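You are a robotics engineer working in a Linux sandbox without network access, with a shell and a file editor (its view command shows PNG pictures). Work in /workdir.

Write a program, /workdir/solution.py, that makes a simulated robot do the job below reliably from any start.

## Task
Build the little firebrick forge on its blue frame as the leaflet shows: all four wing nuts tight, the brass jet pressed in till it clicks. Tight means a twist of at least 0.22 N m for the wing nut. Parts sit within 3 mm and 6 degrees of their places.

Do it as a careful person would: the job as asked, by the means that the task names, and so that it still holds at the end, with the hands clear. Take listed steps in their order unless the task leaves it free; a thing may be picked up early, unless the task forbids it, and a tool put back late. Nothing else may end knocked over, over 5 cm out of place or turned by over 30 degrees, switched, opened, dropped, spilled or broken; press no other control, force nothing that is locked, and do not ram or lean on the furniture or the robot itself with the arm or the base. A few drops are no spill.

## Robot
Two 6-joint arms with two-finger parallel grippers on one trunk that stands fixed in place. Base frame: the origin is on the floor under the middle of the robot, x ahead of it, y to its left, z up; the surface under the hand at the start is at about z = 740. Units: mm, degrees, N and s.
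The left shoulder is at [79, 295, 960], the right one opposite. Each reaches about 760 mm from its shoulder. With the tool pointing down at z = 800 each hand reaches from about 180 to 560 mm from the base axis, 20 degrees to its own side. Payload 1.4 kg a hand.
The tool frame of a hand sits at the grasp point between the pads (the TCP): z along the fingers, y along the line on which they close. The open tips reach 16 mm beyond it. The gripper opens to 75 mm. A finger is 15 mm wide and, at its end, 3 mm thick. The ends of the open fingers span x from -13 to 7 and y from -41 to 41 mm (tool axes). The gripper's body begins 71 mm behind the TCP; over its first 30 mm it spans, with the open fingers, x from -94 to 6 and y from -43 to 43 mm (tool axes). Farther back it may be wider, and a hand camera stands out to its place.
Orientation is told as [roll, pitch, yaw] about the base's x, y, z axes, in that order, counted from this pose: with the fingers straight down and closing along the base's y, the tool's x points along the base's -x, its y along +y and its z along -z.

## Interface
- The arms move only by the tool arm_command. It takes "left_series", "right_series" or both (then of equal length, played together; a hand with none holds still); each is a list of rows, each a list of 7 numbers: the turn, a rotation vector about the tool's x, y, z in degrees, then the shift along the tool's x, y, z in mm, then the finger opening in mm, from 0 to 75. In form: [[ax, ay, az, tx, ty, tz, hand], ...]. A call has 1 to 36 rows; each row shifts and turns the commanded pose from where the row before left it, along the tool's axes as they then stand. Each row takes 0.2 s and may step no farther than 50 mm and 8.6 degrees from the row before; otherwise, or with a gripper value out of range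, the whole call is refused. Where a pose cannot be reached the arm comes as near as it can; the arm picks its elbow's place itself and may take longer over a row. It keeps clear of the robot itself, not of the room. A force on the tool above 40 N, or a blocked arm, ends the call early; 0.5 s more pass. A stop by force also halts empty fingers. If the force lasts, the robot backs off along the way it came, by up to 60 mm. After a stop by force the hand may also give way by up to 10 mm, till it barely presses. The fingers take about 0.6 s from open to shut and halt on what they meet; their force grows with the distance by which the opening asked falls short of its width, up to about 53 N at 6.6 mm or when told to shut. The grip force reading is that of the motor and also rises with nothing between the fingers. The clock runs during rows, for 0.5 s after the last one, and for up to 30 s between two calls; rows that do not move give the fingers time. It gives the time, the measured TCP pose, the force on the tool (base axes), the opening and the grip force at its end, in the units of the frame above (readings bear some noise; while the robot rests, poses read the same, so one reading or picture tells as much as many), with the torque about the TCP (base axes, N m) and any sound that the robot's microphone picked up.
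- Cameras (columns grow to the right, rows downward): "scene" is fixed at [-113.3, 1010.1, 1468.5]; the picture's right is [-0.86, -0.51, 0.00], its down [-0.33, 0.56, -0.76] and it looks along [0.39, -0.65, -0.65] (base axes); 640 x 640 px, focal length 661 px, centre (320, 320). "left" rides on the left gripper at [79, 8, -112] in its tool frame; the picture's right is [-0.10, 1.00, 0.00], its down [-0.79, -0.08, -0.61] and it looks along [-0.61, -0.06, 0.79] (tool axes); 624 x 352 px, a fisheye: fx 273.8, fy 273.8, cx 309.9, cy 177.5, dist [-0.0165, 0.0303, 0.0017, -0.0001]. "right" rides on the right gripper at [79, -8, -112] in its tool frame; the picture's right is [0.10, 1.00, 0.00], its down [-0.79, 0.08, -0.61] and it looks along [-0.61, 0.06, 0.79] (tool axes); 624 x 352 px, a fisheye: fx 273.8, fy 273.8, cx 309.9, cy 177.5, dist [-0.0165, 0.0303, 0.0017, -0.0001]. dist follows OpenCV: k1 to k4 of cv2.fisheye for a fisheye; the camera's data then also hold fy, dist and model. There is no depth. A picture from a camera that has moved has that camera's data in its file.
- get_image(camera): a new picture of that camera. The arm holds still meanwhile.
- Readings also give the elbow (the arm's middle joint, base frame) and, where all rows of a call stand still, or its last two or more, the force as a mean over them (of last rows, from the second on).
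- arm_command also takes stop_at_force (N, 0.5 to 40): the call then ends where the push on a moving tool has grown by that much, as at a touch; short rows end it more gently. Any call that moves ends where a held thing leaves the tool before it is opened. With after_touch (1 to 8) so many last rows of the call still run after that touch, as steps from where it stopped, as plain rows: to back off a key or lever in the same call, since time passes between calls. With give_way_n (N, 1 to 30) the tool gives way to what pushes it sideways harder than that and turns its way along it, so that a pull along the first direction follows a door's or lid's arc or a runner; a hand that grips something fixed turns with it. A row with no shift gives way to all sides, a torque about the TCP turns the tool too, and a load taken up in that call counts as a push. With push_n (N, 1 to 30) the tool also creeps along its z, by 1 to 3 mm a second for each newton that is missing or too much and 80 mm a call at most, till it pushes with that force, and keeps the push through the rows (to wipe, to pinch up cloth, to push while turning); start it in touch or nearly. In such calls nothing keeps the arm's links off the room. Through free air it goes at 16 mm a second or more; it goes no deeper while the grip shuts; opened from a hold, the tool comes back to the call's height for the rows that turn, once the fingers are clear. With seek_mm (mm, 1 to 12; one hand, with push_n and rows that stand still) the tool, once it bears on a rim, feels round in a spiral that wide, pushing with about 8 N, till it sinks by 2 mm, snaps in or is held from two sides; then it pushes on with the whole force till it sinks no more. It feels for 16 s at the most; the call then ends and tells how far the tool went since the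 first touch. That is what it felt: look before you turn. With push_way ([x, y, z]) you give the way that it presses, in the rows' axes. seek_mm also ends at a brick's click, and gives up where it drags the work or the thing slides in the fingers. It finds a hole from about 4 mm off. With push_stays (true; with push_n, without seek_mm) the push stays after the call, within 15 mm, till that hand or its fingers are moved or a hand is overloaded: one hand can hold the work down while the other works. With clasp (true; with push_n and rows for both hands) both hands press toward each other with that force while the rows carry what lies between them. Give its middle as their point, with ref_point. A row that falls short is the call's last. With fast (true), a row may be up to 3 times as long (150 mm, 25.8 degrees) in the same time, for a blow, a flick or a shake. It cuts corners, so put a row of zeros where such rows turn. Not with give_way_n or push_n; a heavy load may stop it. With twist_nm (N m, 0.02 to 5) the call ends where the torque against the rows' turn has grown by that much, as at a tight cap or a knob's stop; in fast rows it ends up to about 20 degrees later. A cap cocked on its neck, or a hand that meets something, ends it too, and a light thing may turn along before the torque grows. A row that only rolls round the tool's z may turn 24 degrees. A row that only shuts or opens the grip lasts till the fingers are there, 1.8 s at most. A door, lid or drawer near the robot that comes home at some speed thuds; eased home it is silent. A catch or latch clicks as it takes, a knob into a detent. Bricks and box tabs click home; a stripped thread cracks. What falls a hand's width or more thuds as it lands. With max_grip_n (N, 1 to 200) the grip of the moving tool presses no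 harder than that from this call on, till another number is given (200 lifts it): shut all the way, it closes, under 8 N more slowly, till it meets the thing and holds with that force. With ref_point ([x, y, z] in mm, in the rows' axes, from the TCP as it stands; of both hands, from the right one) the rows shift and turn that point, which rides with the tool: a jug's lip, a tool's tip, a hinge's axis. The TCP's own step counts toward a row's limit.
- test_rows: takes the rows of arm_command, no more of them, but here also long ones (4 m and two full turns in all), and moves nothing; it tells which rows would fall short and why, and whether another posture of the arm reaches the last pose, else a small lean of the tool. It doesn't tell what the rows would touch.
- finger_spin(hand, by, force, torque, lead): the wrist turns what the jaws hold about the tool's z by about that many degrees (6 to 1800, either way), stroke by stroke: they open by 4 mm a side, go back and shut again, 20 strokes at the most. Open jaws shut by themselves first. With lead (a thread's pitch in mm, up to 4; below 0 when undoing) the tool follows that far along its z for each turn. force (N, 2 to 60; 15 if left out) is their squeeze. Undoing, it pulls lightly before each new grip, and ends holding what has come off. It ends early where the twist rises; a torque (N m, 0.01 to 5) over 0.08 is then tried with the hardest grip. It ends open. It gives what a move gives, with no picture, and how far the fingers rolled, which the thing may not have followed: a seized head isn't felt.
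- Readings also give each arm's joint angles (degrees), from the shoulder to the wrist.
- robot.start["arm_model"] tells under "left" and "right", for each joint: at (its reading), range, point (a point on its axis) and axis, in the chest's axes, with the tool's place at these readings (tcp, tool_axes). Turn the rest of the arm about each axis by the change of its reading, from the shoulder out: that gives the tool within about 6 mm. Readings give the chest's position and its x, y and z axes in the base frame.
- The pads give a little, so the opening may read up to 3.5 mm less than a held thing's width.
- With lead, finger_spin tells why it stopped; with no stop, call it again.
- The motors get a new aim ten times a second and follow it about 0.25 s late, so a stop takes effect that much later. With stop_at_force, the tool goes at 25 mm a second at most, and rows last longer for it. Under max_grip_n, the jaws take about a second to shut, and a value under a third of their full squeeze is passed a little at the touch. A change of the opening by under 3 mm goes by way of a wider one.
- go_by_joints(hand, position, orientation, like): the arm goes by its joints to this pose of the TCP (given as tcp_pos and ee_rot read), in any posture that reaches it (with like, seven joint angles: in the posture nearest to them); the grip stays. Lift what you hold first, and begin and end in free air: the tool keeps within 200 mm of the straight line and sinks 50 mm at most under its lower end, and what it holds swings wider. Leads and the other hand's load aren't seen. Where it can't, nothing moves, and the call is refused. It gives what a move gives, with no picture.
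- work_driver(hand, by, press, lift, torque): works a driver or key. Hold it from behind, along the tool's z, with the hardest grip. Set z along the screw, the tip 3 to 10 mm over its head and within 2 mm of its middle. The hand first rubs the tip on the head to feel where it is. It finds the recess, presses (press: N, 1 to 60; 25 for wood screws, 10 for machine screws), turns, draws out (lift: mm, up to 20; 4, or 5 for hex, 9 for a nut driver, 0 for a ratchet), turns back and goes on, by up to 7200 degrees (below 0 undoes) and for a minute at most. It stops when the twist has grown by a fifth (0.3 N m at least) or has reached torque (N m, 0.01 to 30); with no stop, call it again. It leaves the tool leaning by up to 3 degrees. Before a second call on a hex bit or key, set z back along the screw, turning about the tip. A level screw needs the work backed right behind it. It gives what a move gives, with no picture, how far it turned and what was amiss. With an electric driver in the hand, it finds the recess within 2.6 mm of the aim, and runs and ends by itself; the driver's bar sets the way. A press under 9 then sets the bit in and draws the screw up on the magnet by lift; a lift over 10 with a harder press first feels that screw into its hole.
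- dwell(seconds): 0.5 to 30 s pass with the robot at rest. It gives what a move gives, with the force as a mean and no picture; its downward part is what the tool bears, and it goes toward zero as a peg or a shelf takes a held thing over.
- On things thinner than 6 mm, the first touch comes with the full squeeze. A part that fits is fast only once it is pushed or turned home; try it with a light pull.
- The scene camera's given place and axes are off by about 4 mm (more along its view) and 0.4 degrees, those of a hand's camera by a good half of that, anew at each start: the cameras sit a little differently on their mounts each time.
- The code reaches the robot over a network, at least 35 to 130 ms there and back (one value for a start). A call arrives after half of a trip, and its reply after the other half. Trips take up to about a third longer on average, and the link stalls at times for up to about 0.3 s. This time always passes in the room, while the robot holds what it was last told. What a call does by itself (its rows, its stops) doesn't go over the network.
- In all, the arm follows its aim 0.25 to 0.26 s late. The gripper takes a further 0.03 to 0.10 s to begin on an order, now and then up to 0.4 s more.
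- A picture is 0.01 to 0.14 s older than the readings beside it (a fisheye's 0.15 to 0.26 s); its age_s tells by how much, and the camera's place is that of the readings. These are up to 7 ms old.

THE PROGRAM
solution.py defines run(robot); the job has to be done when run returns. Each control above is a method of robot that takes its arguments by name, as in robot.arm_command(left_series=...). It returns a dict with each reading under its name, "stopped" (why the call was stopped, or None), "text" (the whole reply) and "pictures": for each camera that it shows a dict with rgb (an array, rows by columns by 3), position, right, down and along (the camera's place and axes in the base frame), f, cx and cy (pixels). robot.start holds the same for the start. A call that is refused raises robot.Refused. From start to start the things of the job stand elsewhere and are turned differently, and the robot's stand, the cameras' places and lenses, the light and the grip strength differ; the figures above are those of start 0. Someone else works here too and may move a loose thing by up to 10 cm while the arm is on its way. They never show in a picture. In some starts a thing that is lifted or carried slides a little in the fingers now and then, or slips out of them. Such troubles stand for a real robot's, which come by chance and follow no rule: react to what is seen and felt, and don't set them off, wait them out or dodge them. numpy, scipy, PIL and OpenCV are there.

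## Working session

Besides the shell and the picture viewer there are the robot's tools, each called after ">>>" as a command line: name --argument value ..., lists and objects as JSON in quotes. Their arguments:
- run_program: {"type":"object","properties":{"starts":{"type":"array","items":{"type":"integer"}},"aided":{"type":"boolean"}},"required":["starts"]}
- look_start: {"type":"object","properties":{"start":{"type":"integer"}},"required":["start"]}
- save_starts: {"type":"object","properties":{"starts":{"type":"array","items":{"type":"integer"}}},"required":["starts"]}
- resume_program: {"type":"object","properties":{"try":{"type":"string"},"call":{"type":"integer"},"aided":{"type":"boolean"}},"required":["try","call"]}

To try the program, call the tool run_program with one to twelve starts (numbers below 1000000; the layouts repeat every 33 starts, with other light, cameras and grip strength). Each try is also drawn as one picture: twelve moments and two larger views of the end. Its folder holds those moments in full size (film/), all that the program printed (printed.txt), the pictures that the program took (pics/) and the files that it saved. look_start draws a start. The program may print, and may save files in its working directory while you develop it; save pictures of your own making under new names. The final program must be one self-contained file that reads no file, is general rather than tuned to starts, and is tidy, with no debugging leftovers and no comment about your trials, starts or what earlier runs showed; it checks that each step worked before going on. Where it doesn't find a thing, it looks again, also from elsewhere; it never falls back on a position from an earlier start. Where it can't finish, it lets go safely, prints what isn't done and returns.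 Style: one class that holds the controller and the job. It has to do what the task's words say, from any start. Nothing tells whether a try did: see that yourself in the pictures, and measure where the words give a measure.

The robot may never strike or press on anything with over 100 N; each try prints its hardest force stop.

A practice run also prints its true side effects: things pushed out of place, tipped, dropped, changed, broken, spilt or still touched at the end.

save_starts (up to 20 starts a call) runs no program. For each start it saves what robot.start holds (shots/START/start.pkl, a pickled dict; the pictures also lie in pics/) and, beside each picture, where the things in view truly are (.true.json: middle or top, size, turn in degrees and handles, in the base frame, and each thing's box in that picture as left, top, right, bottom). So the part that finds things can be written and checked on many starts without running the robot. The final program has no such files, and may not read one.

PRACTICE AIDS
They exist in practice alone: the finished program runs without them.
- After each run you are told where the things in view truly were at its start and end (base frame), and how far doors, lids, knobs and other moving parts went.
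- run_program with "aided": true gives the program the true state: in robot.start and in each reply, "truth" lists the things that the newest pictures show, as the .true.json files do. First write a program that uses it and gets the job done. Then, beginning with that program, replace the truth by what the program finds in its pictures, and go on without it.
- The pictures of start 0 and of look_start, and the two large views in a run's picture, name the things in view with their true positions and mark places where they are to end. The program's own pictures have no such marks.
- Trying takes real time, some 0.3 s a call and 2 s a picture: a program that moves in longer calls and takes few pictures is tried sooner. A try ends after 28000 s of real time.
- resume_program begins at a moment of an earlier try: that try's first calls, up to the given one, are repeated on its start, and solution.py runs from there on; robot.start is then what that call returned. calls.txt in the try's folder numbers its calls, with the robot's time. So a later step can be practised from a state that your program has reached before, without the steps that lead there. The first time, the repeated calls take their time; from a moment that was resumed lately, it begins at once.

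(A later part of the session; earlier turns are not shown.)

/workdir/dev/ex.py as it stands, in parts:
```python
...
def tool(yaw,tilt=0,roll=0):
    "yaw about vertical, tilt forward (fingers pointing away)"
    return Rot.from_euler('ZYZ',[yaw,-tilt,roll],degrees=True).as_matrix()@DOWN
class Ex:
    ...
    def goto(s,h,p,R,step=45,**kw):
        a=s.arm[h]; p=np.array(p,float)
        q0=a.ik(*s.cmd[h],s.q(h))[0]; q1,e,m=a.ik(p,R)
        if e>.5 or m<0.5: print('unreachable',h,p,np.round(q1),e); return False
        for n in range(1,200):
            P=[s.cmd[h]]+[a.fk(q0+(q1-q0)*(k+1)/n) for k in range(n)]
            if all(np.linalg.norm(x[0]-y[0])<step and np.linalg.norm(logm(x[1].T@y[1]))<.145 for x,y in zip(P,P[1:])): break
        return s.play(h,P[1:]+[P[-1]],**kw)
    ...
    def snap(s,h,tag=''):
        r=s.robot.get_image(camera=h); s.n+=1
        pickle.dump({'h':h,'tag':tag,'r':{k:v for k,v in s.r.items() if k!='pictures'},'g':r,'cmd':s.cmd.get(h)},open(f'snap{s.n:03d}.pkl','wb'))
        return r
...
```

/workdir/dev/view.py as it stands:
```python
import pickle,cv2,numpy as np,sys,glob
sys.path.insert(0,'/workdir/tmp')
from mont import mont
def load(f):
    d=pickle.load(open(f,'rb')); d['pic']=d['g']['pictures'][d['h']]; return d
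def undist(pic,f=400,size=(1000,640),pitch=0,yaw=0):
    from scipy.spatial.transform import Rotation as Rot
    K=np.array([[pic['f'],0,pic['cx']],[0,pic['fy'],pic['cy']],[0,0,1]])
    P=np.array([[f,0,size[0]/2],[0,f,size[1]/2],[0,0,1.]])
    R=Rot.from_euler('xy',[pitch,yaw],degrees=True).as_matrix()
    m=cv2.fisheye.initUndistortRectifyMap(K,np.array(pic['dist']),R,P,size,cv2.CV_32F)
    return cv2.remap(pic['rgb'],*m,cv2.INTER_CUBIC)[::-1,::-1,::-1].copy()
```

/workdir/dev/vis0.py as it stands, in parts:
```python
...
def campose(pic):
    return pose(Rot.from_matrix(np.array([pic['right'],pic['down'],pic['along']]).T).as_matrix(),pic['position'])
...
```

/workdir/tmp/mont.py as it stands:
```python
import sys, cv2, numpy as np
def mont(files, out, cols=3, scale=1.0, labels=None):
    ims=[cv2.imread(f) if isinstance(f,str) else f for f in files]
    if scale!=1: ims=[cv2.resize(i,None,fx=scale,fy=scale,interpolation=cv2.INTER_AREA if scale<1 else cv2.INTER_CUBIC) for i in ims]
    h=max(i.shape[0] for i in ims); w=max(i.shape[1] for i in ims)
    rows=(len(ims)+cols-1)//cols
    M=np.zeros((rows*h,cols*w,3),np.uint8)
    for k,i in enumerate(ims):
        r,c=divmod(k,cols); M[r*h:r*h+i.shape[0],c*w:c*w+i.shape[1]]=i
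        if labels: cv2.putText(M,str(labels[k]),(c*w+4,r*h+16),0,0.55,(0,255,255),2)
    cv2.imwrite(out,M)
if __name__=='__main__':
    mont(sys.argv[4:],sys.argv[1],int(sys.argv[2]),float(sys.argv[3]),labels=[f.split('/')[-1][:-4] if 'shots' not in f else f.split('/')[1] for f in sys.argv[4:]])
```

View /workdir/runs/011_start0/film.png

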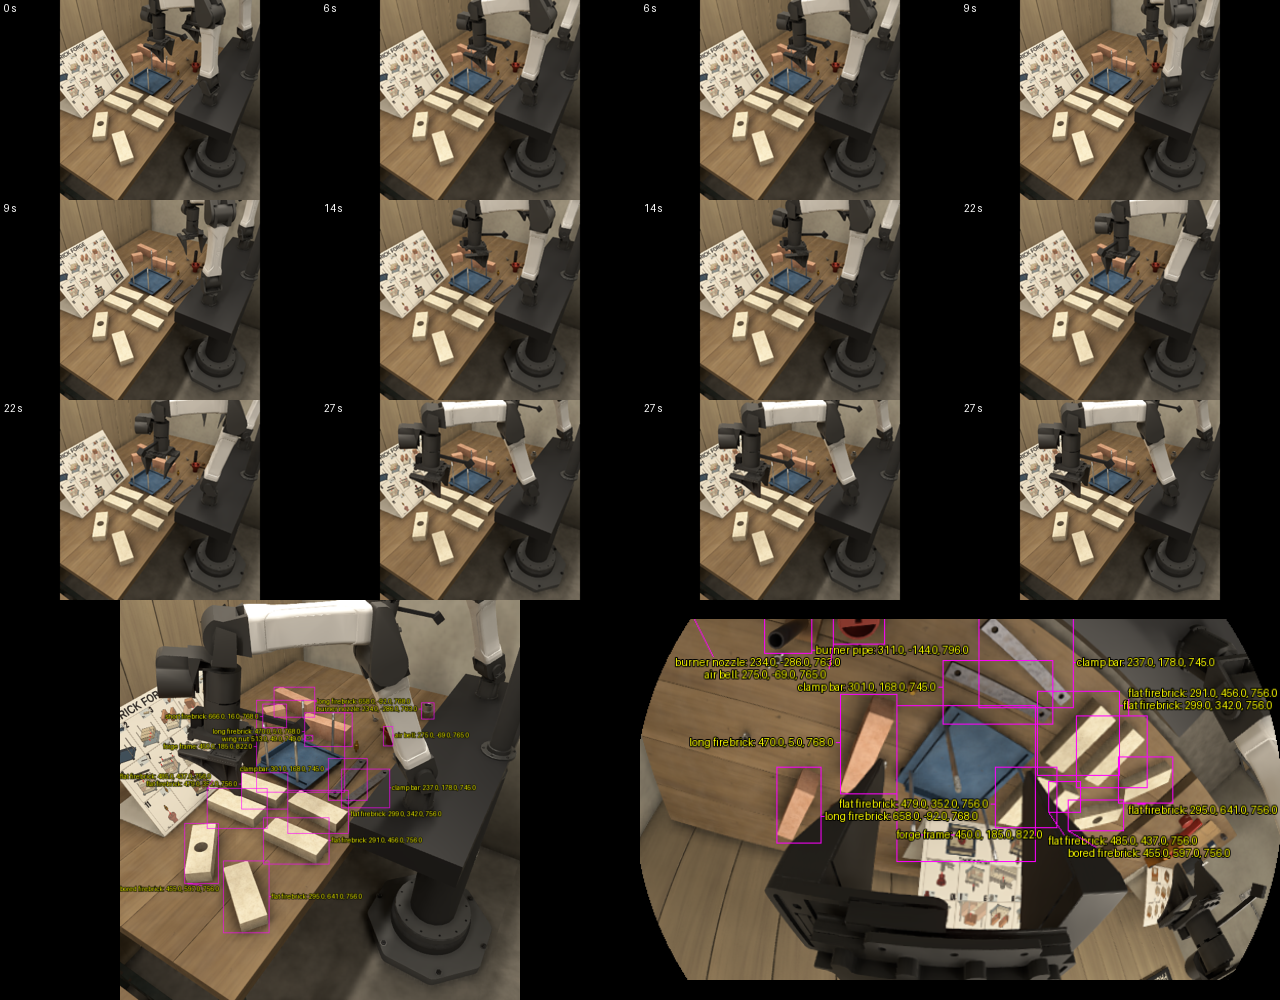

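```bash
cd /workdir; python3 - <<'E'
import pickle
for s in (0,2,3,10,21):
    L=pickle.load(open(f'runs/011_start{s}/survey.pkl','rb'))
    for i,d in enumerate(L):
        r=d['r']
        if r.get('stopped') or i==3: print(s,i,r['right_tcp_pos'],r['right_joint angles'],r['right_ft_force'],r['stopped'])
L=pickle.load(open(f'runs/011_start1/survey.pkl','rb'))
seen={}
for d in L[1:]:
    for tr in d['truth']:
        for t in tr or []: seen[(t['name'],*t['centre'])]=t
for t in sorted(seen): print(t,seen[t]['size'],seen[t]['yaw'])
E
```

```text
0 3 [241.0, -435.1, 990.6] [-36.9, 4.7, 0.0, 98.6, 82.5, 89.9, 0.4] [1.2, 0.3, -0.1] stopped in row 9 (right hand): the arm was blocked (forearm on something outside); the commanded pose is now the measured one
0 4 [248.2, -434.0, 995.2] [-35.9, 6.2, 0.0, 95.9, 84.1, 89.9, 1.8] [0.3, -0.2, 0.6] stopped in row 3 (right hand): the arm was blocked; the commanded pose is now the measured one
2 3 [247.2, -438.3, 985.5] [-35.9, 4.3, 0.0, 99.6, 79.7, 90.8, -0.1] [-0.8, 1.2, -1.7] stopped in row 8 (right hand): the arm was blocked; the commanded pose is now the measured one
2 4 [252.1, -437.7, 988.5] [-35.3, 5.2, 0.0, 97.9, 80.7, 90.7, 0.7] [1.1, -1.5, 1.0] stopped in row 2 (right hand): the arm was blocked; the commanded pose is now the measured one
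3 3 [217.3, -478.4, 991.1] [-48.5, 7.1, 0.0, 95.8, 82.7, 90.1, 0.0] [7.6, 13.0, -0.1] None
3 4 [210.4, -466.3, 1001.2] [-48.1, 7.9, 0.0, 93.9, 88.0, 89.9, 1.0] [-1.6, 3.3, 0.0] stopped in row 2 (right hand): the arm was blocked; the commanded pose is now the measured one
10 3 [235.2, -431.4, 996.0] [-36.4, 5.0, 0.0, 97.6, 85.1, 90.5, 0.4] [3.4, 1.4, 1.5] stopped in row 9 (right hand): the arm was blocked (forearm on something outside); the commanded pose is now the measured one
10 4 [242.5, -431.5, 998.7] [-35.8, 6.2, 0.0, 95.6, 85.8, 90.5, 1.8] [0.9, -1.3, 1.3] stopped in row 3 (right hand): the arm was blocked; the commanded pose is now the measured one
21 3 [201.8, -503.7, 985.1] [-55.1, 8.0, 0.0, 95.7, 80.4, 90.1, 0.1] [-2.3, 4.6, -3.1] None
21 4 [201.3, -497.1, 993.5] [-54.5, 9.1, 0.0, 93.2, 84.3, 90.0, 1.0] [-1.0, -1.1, -0.2] stopped in row 3 (right hand): the arm was blocked; the commanded pose is now the measured one
('air bell', 504.0, -435.0, 765.0) [46.0, 46.0, 50.0] 52.0
('bored firebrick', 568.0, 315.0, 756.0) [150.0, 55.0, 32.0] 108.0
('burner nozzle', 317.0, -501.0, 763.0) [39.0, 39.0, 46.0] 127.0
('burner pipe', 420.0, -361.0, 796.0) [21.0, 21.0, 85.0] -89.0
('clamp bar', 282.0, -65.0, 745.0) [194.0, 25.0, 10.0] -102.0
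('clamp bar', 348.0, -30.0, 745.0) [194.0, 25.0, 10.0] -89.0
('flat firebrick', 336.0, 240.0, 756.0) [150.0, 55.0, 32.0] 19.0
('flat firebrick', 403.0, 137.0, 756.0) [150.0, 55.0, 32.0] -8.0
('flat firebrick', 404.0, 400.0, 756.0) [150.0, 55.0, 32.0] -131.0
('flat firebrick', 597.0, 160.0, 756.0) [150.0, 55.0, 32.0] 10.0
('flat firebrick', 668.0, 4.0, 756.0) [150.0, 55.0, 32.0] 91.0
('forge frame', 479.0, -22.0, 822.0) [190.0, 180.0, 164.0] -94.0
('long firebrick', 547.0, -287.0, 768.0) [38.0, 165.0, 57.0] -94.0
('long firebrick', 559.0, -202.0, 768.0) [38.0, 165.0, 57.0] -100.0
('short firebrick', 753.0, -292.0, 768.0) [70.0, 38.0, 56.0] -130.0
('wing nut', 331.0, -209.0, 749.0) [37.0, 15.0, 17.0] 54.0
```

```bash
cd /workdir; cp solution.py dev/survey_rec.py; cat > solution.py <<'E'
import sys; sys.path.insert(0,'/workdir/dev')
from ex import *
def run(robot):
    e=Ex(robot); pickle.dump(robot.start,open('start.pkl','wb'))
    e.goto('right',[300,-250,980],tool(10,10))
    e.goto('right',[420,-250,880],tool(10,50))
    for p,R in (([300,80,1200],tool(-80,75)),([350,150,1300],tool(-70,85)),([420,300,1300],tool(0,80)),([330,330,1200],tool(60,80))):
        e.goto('left',p,R); e.snap('left')
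    e.goto('left',[330,300,980],tool(0,10))
    for p,R in (([330,-270,1100],tool(-60,80)),([330,-200,1150],tool(-50,100)),([330,-150,1200],tool(70,80))):
        e.goto('right',p,R); e.snap('right')
E
```

```text
(no output)
```

>>> run_program --starts '[0]' --aided true

```text
start 0: the program ran to its end; ended at 18 s after 14 calls; force stops 0; side effects: none; picture: runs/012_start0/film.png
truly, at the start (base frame, mm): forge frame middle [450.0, 185.0, 822.0], turned -97.0 degrees; flat firebrick middle [299.0, 342.0, 756.0], turned -4.0 degrees; flat firebrick middle [479.0, 352.0, 756.0], turned 2.0 degrees; flat firebrick middle [291.0, 456.0, 756.0], turned 0.0 degrees; flat firebrick middle [485.0, 437.0, 756.0], turned 1.0 degrees; flat firebrick middle [295.0, 641.0, 756.0], turned -37.0 degrees; bored firebrick middle [455.0, 597.0, 756.0], turned -53.0 degrees; long firebrick middle [470.0, 5.0, 768.0], turned -91.0 degrees; clamp bar middle [237.0, 178.0, 745.0], turned -102.0 degrees; long firebrick middle [658.0, -92.0, 768.0], turned -102.0 degrees; clamp bar middle [301.0, 168.0, 745.0], turned -89.0 degrees; short firebrick middle [666.0, 16.0, 768.0], turned 56.0 degrees; burner nozzle middle [234.0, -286.0, 763.0], turned 97.0 degrees; burner pipe middle [311.0, -144.0, 796.0], turned -88.0 degrees; air bell middle [275.0, -69.0, 765.0], turned -64.0 degrees; wing nut middle [513.0, 49.0, 749.0], turned -1.0 degrees
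truly, at the end (base frame, mm): forge frame middle [450.0, 185.0, 822.0], turned -97.0 degrees; flat firebrick middle [299.0, 342.0, 756.0], turned -4.0 degrees; flat firebrick middle [479.0, 352.0, 756.0], turned 2.0 degrees; flat firebrick middle [291.0, 456.0, 756.0], turned 0.0 degrees; flat firebrick middle [485.0, 437.0, 756.0], turned 1.0 degrees; flat firebrick middle [295.0, 641.0, 756.0], turned -37.0 degrees; bored firebrick middle [455.0, 597.0, 756.0], turned -53.0 degrees; long firebrick middle [470.0, 5.0, 768.0], turned -91.0 degrees; clamp bar middle [237.0, 178.0, 745.0], turned -102.0 degrees; long firebrick middle [658.0, -92.0, 768.0], turned -102.0 degrees; clamp bar middle [301.0, 168.0, 745.0], turned -89.0 degrees; short firebrick middle [666.0, 16.0, 768.0], turned 56.0 degrees; burner pipe middle [311.0, -144.0, 796.0], turned -88.0 degrees; air bell middle [275.0, -69.0, 765.0], turned -64.0 degrees; wing nut middle [513.0, 49.0, 749.0], turned -1.0 degrees; wing nut middle [538.0, -212.0, 749.0], turned 173.0 degrees
unreachable left [ 330.  330. 1200.] [ 29.  -7.  81.  98. 170.  83.] 0.0037302685036845577
unreachable right [ 330. -270. 1100.] [ 41.   8.  96. 123. 165. 138.] 0.011967129791982114
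unreachable right [ 330. -200. 1150.] [ 55.  19. 105. 180. 162. 212.] 0.0007019945695778676
```

```bash
cd /workdir; python3 - <<'E'
import sys; sys.path.insert(0,'dev')
from view import *
fs=sorted(glob.glob('runs/012_start0/snap*.pkl'))
mont([load(f)['pic']['rgb'][::-1,::-1,::-1].copy() for f in fs],'tmp/m.png',2,1.4,labels=list(range(1,9)))
E
```

```text
(no output)
```

View /workdir/tmp/m.png

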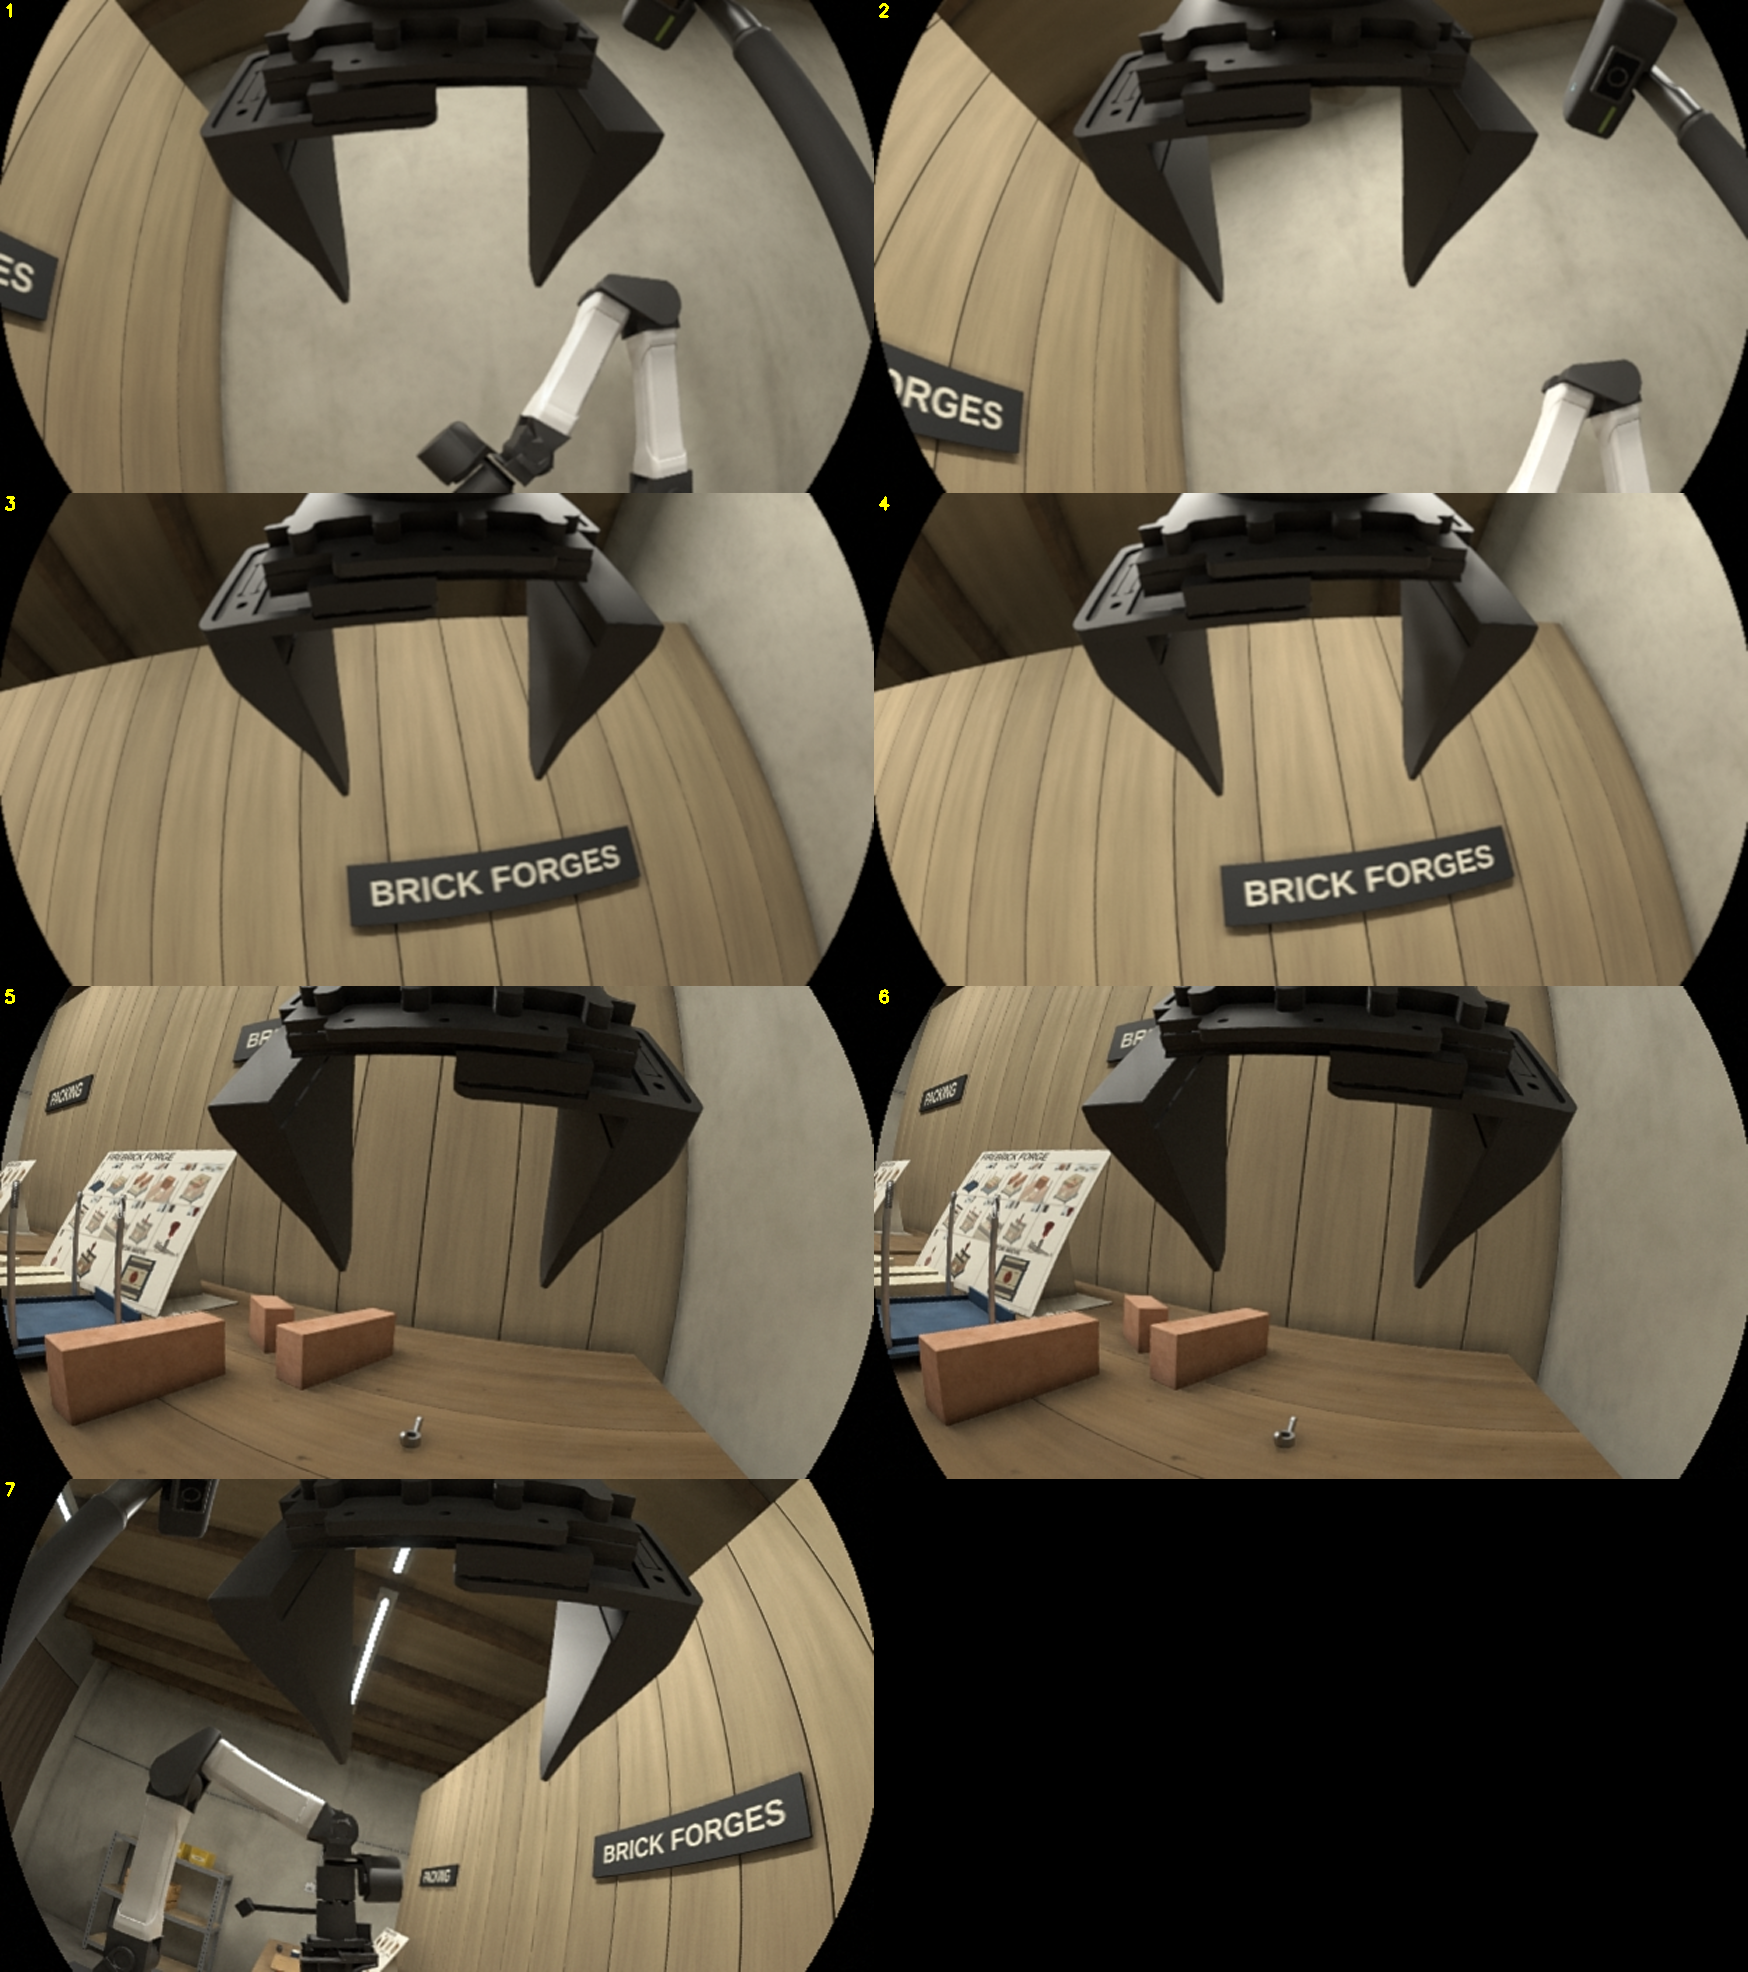

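```bash
cd /workdir
cat > tmp/ortho.py <<'E'
import sys; sys.path.insert(0,'dev')
from view import *; from vis0 import *
out=[]
for s in (0,1,3,6,11,21):
    L=pickle.load(open(f'runs/011_start{s}/survey.pkl','rb'))
    X,Y=np.meshgrid(np.arange(1200,100,-2.),np.arange(950,-850,-2.),indexing='ij'); W=np.stack([X,Y,X*0+740],-1)
    p=L[3]['pics']['scene']; Xc=app(inv(campose(p)),W); u=Xc[...,:2]/Xc[...,2:]*p['f']+[p['cx'],p['cy']]
    im=cv2.remap(p['rgb'][:,:,::-1],u.astype(np.float32),None,cv2.INTER_LINEAR)
    for v in range(-800,950,100): im[::4,(950-v)//2]=(0,0,255); cv2.putText(im,str(v),((950-v)//2,540),0,.4,(0,255,255))
    for v in range(200,1200,100): im[(1200-v)//2,::4]=(0,0,255); cv2.putText(im,str(v),(0,(1200-v)//2),0,.4,(0,255,255))
    out.append(im)
mont(out,'tmp/m.png',2,labels=(0,1,3,6,11,21))
E
python3 tmp/ortho.py
```

```text
(no output)
```

View /workdir/tmp/m.png

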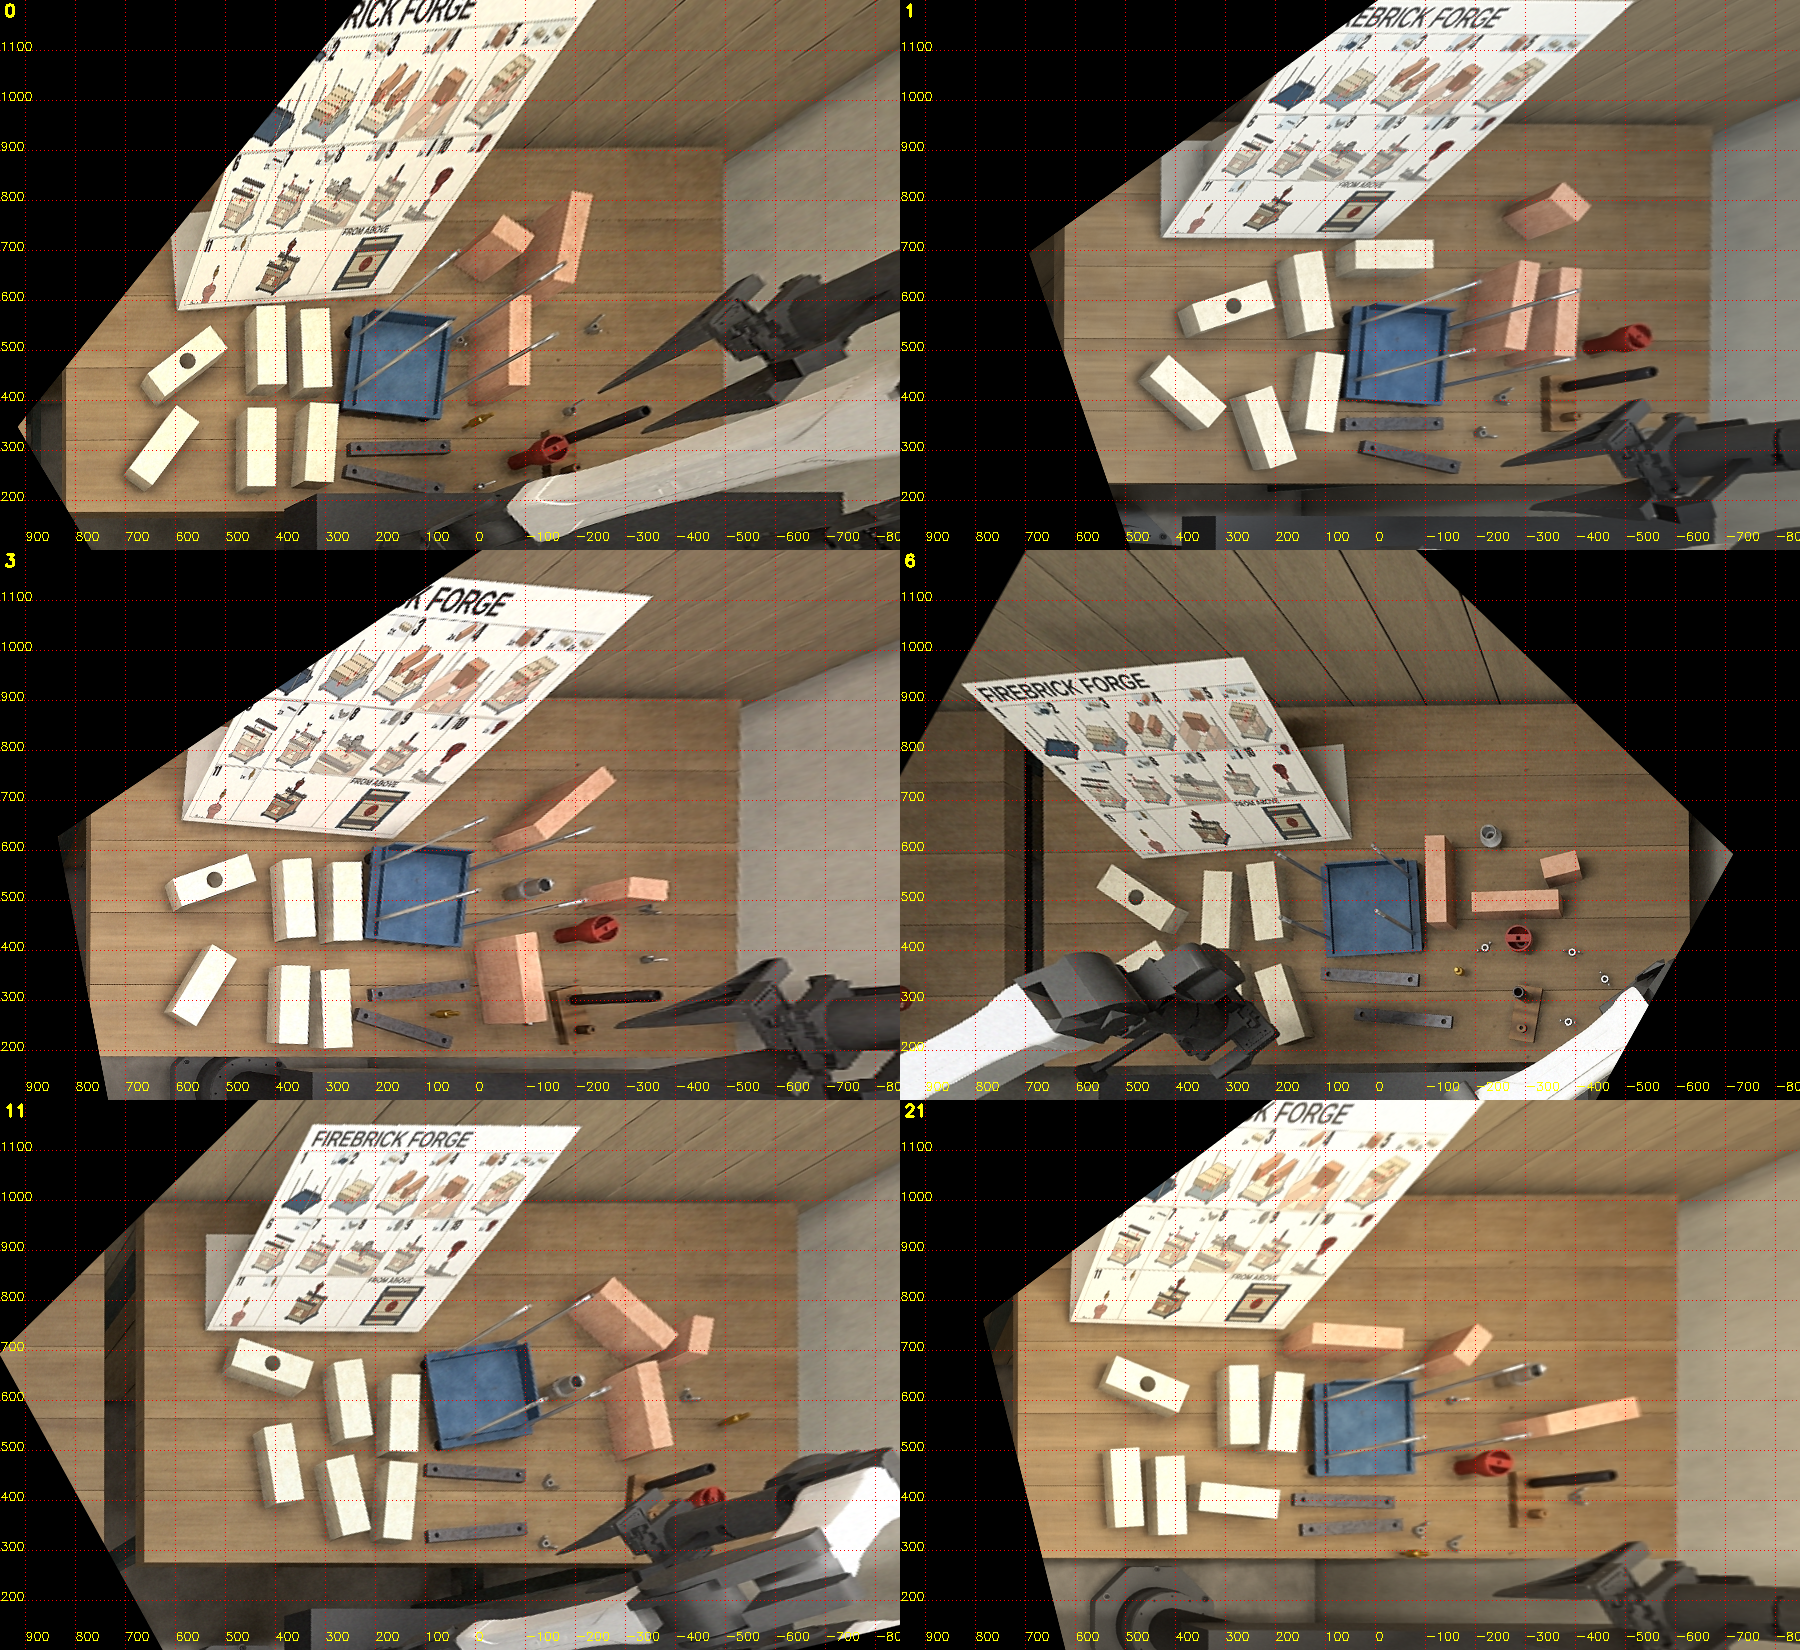

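```bash
cd /workdir
python3 - <<'E'
import sys; sys.path.insert(0,'dev')
from view import *
out=[]
for s,ks in ((6,(1,2,7)),(21,(1,2,8)),(1,(1,2,5)),(24,(0,2,9))):
    L=pickle.load(open(f'runs/011_start{s}/survey.pkl','rb'))
    out+=[L[k]['pics']['right']['rgb'][::-1,::-1,::-1].copy() for k in ks]
for s,k in ((6,3),(21,2),(1,4)):
    L=pickle.load(open(f'runs/011_start{s}/survey.pkl','rb')); out.append(L[k]['pics']['left']['rgb'][::-1,::-1,::-1].copy())
mont(out,'tmp/m.png',3)
E
```

```text
(no output)
```

View /workdir/tmp/m.png

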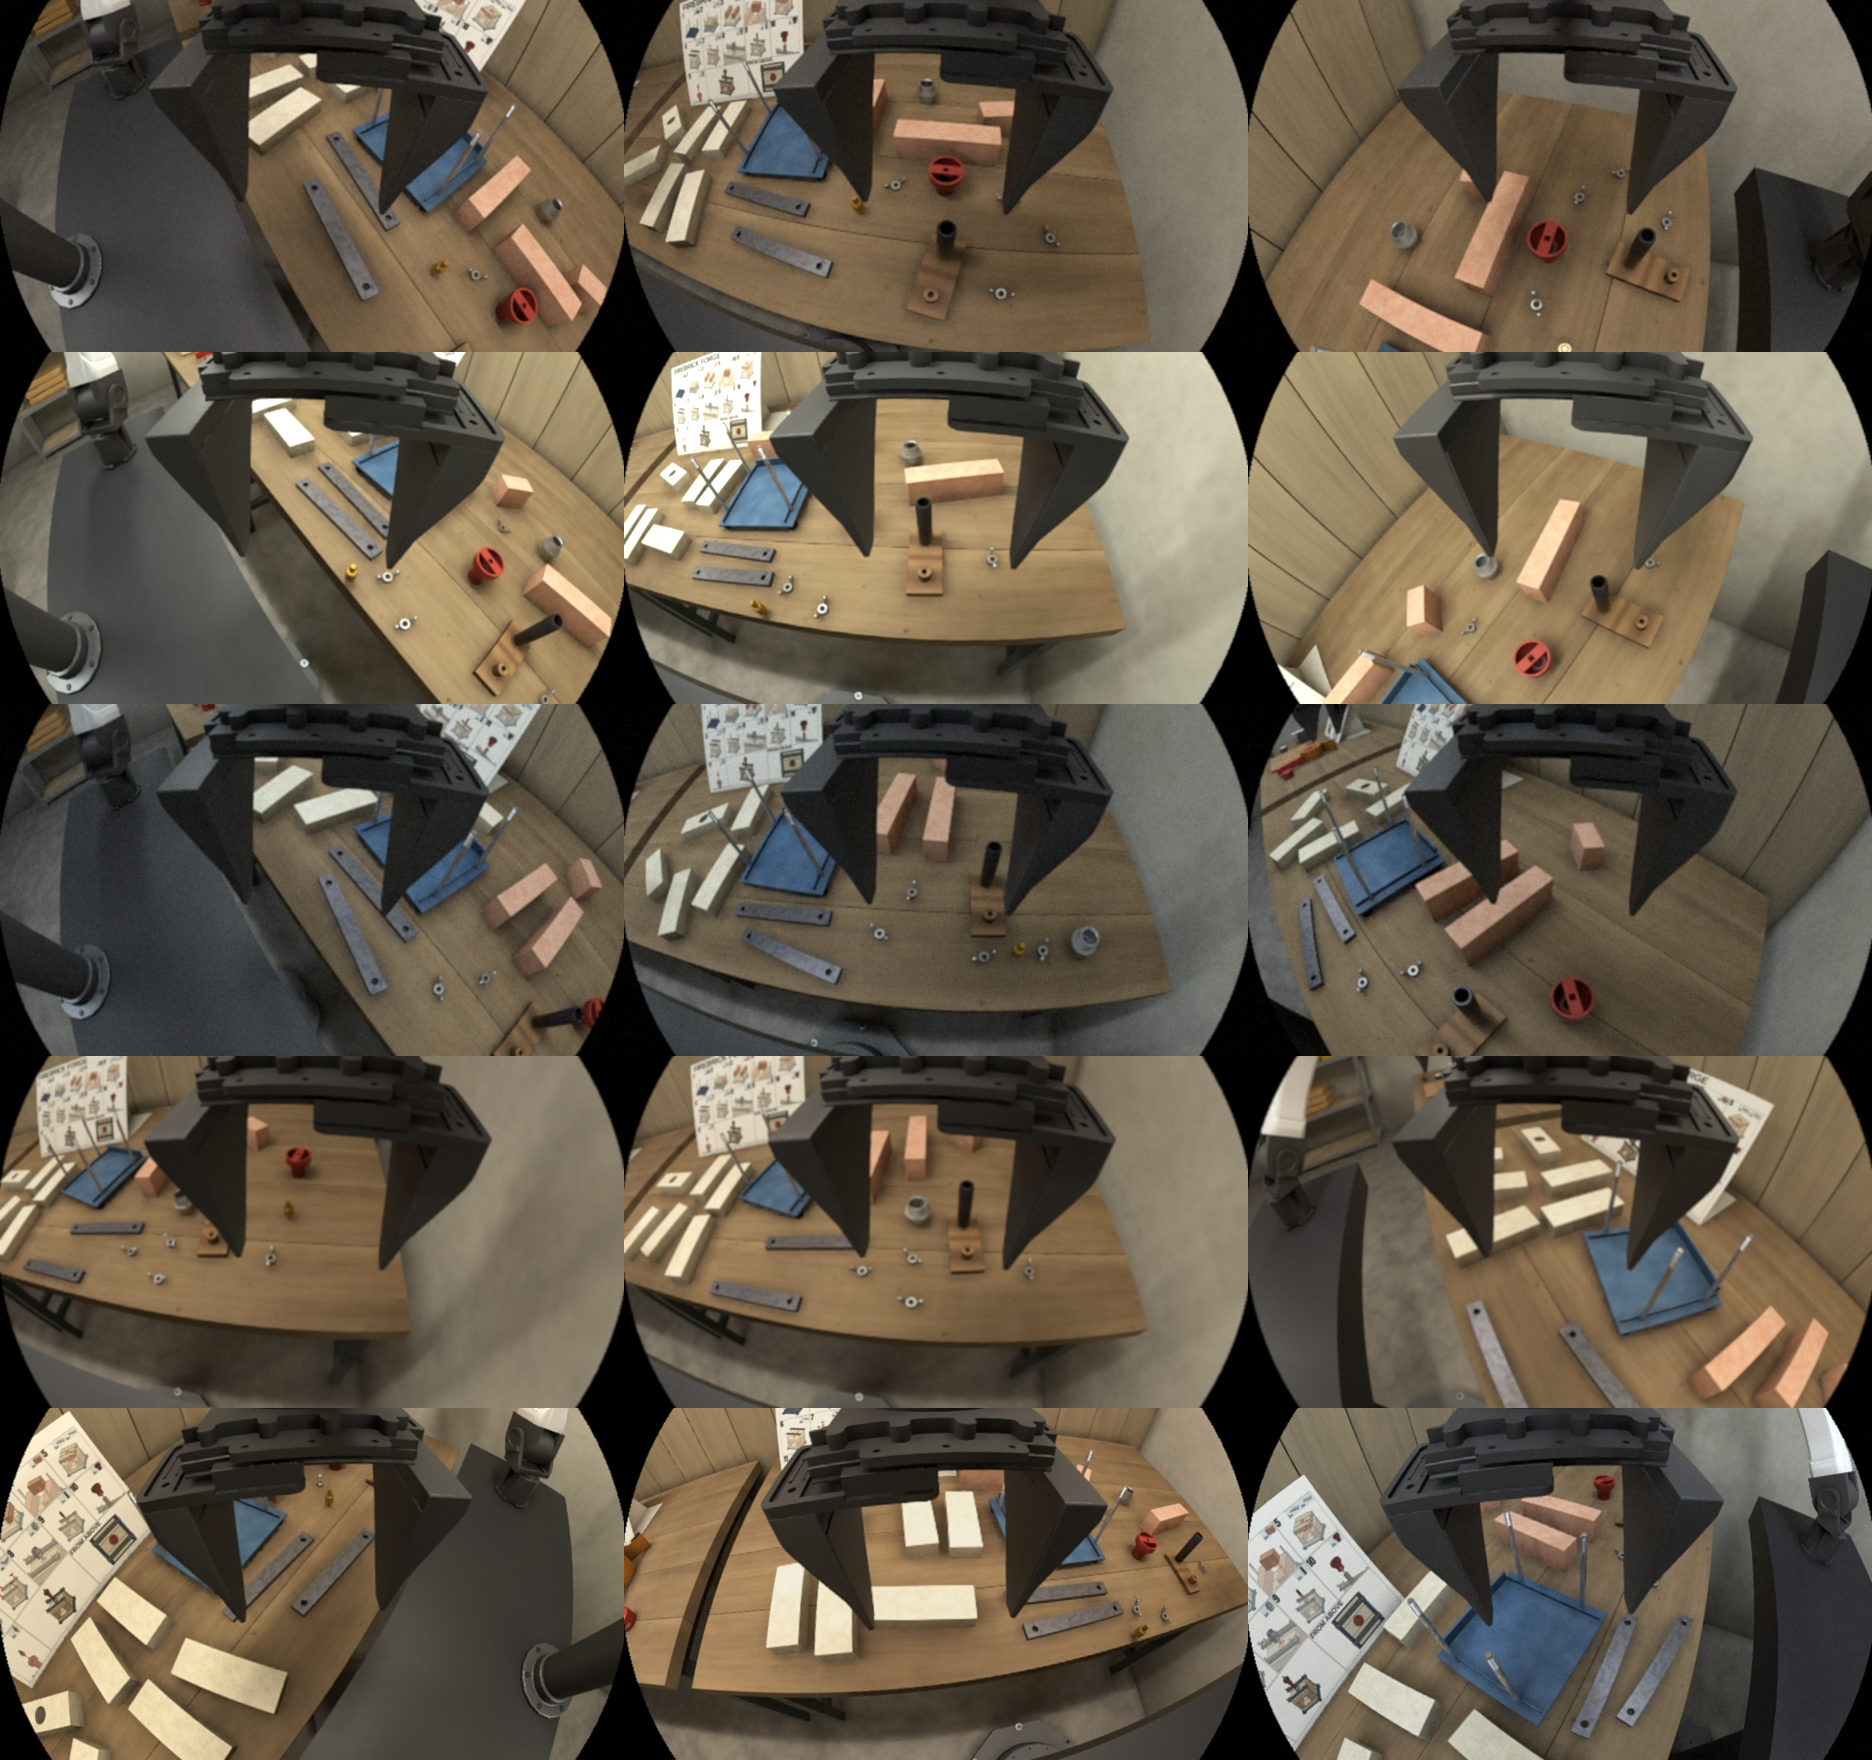

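```bash
cd /workdir; cat tmp/g1.py | head -50; python3 - <<'E'
import sys; sys.path.insert(0,'dev')
from view import *
fs=sorted(glob.glob('runs/005_start25/snap*.pkl')); D=[load(f) for f in fs]
print([(i,d['tag']) for i,d in enumerate(D)])
mont([d['pic']['rgb'][::-1,::-1,::-1][110:352,190:440].copy() for d in D],'tmp/m.png',7,1.1,labels=list(range(len(D))))
E
```

```text
import sys; sys.path.insert(0,'/workdir/dev')
from shapefit import *
D,things,st,masks=pickle.load(open('tmp/cal2_25.pkl','rb'))
def frame(x,y,yaw,px,py0,py1,z0,z1,ri,ro,rh,ry0,ry1,li,lo,lh,lx,sx,sy,sr,top):
    B=[[(-px,px),(py0,py1),(z0,z1)],[(ri,ro),(ry0,ry1),(z1,rh)],[(-ro,-ri),(ry0,ry1),(z1,rh)],[(-lx,lx),(li,lo),(z1,lh)]]
    return Shape(B,[(a*sx,b*sy,sr,z1,sr,top) for a in (-1,1) for b in (-1,1)]),pose(rz(yaw),[x,y,740])
E=fitshape(D,things,masks,frame,dict(x=485,y=70,yaw=-90,px=95.1,py0=-90.1,py1=90.1,z0=13,z1=17.1,ri=76.2,ro=78.8,rh=25.2,ry0=-83.1,ry1=85,li=84,lo=87.1,lh=37,lx=77,sx=82.2,sy=55,sr=4,top=164),maxd=400,reaches=(3,3,2,2,1.5,1.5,1.5,1.5,1.5,1.5),free=.6)
ims=crops(E,6)
def nozzle(x,y,r0,rf,z0,z1,r1,top,ri): return Shape([],lathe((r0,0),(r0,z0),(rf,z0),(rf,z1),(r1,z1),(r1,top)),[(0,0,ri,top)],step=1.5),pose(p=[x,y,740])
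ims+=crops(fitshape(D,things,masks,nozzle,dict(x=472,y=-351,r0=14.5,rf=19.5,z0=24,z1=28,r1=13.5,top=46.1,ri=11),maxd=260,reaches=(3,3,2,2,1.5,1.5,1.5)),6)
def bell(x,y,r0,z0,z1,r1,top,ri): return Shape([],lathe((r0,0),(r0,z0),(r1,z1),(r1,top)),[(0,0,ri,top)],step=1.5),pose(p=[x,y,740])
ims+=crops(fitshape(D,things,masks,bell,dict(x=573,y=-165,r0=14,z0=20,z1=37,r1=23,top=50,ri=20.5),maxd=280,reaches=(3,3,2,2,1.5,1.5,1.5)),4)
def pipe(x,y,r,top,ri): return Shape([],lathe((r,25),(r,top)),[(0,0,ri,top)],step=1.5),pose(p=[x,y,740])
ims+=crops(fitshape(D,things,masks,pipe,dict(x=416,y=-198,r=10.6,top=99,ri=8),maxd=280,reaches=(3,3,2,2,1.5,1.5,1.5)),2)
def tri(obs):
    A=0;b=0
    for d,u in obs:
        r=d['C'][:3,:3]@Lens(d['pic']).ray([623-u[0],351-u[1]]); M=np.eye(3)-np.outer(r,r); A=A+M; b=b+M@d['C'][:3,3]
    return np.linalg.solve(A,b)
N=[d for d in D if d['tag']=='nutjet']
pn=tri([(N[0],(276,235)),(N[1],(266,255)),(N[4],(279,204))]); pj=tri([(N[0],(342,249)),(N[1],(342,245)),(N[4],(340,234))]); print(pn,pj)
def jet(x,y,r0,z0,r1,z1,r2,top): return Shape([],lathe((r0,0),(r0,z0),(r1,z0),(r1,z1),(r2,z1),(r2,top)),step=1.1),pose(p=[x,y,740])
ims+=crops(fitshape(D,things,masks,jet,dict(x=pj[0],y=pj[1],r0=3,z0=14,r1=7,z1=30,r2=4,top=pj[2]-740),maxd=300,reaches=(3,3,2,2,1.5,1.5,1.5)),6)
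def nut(x,y,r,top,ri): return Shape([],lathe((r,0),(r,top)),[(0,0,ri,top)],step=1.1),pose(p=[x,y,740])
ims+=crops(fitshape(D,things,masks,nut,dict(x=pn[0],y=pn[1],r=7.3,top=8,ri=4),maxd=280,reaches=(3,3,2,2,1.5,1.5,1.5)),3)
def bar(x,y,yaw,l,w,h,hx,r): return Shape([block(l,w,h)],[],[(hx,0,r,h),(-hx,0,r,h)],step=1.7),pose(rz(yaw),[x,y,740])
ims+=crops(fitshape(D,things[:7],masks,bar,dict(x=342,y=39,yaw=-105,l=194,w=25,h=10,hx=82.2,r=5),maxd=300,reaches=(3,3,2,2,1.5,1.5,1.5)),3)
mont(ims,'tmp/m.png',6)
for i in (0,1,6,10):
    T0=things[i][1]; b=things[i][0].boxes[0]
    fitshape(D,[],masks,lambda x,y,yaw,l,w,h:(Shape([block(l,w,h)],step=2.9),T0@pose(rz(yaw),[x,y,0])),dict(x=0,y=0,yaw=0,l=2*b[0,1],w=2*b[1,1],h=b[2,1]),maxd=420,reaches=(2,2,1.5,1.5))
[(0, 'nozzle'), (1, 'nozzle'), (2, 'nozzle'), (3, 'nozzle'), (4, 'nozzle'), (5, 'bell'), (6, 'bell'), (7, 'bell'), (8, 'bell'), (9, 'pipe'), (10, 'pipe'), (11, 'pipe'), (12, 'pipe'), (13, 'nutjet'), (14, 'nutjet'), (15, 'nutjet'), (16, 'nutjet'), (17, 'nutjet'), (18, 'bar'), (19, 'bar'), (20, 'bar'), (21, 'frame'), (22, 'frame'), (23, 'frame'), (24, 'frame'), (25, 'frame'), (26, 'frame'), (27, 'frame'), (28, 'frame'), (29, 'frame'), (30, 'frame'), (31, 'open75'), (32, 'other75'), (33, 'open55'), (34, 'other55'), (35, 'open38'), (36, 'other38'), (37, 'open20'), (38, 'other20'), (39, 'open8'), (40, 'other8'), (41, 'open0'), (42, 'other0'), (43, 'other0'), (44, 'other20'), (45, 'other55'), (46, 'other75')]
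```

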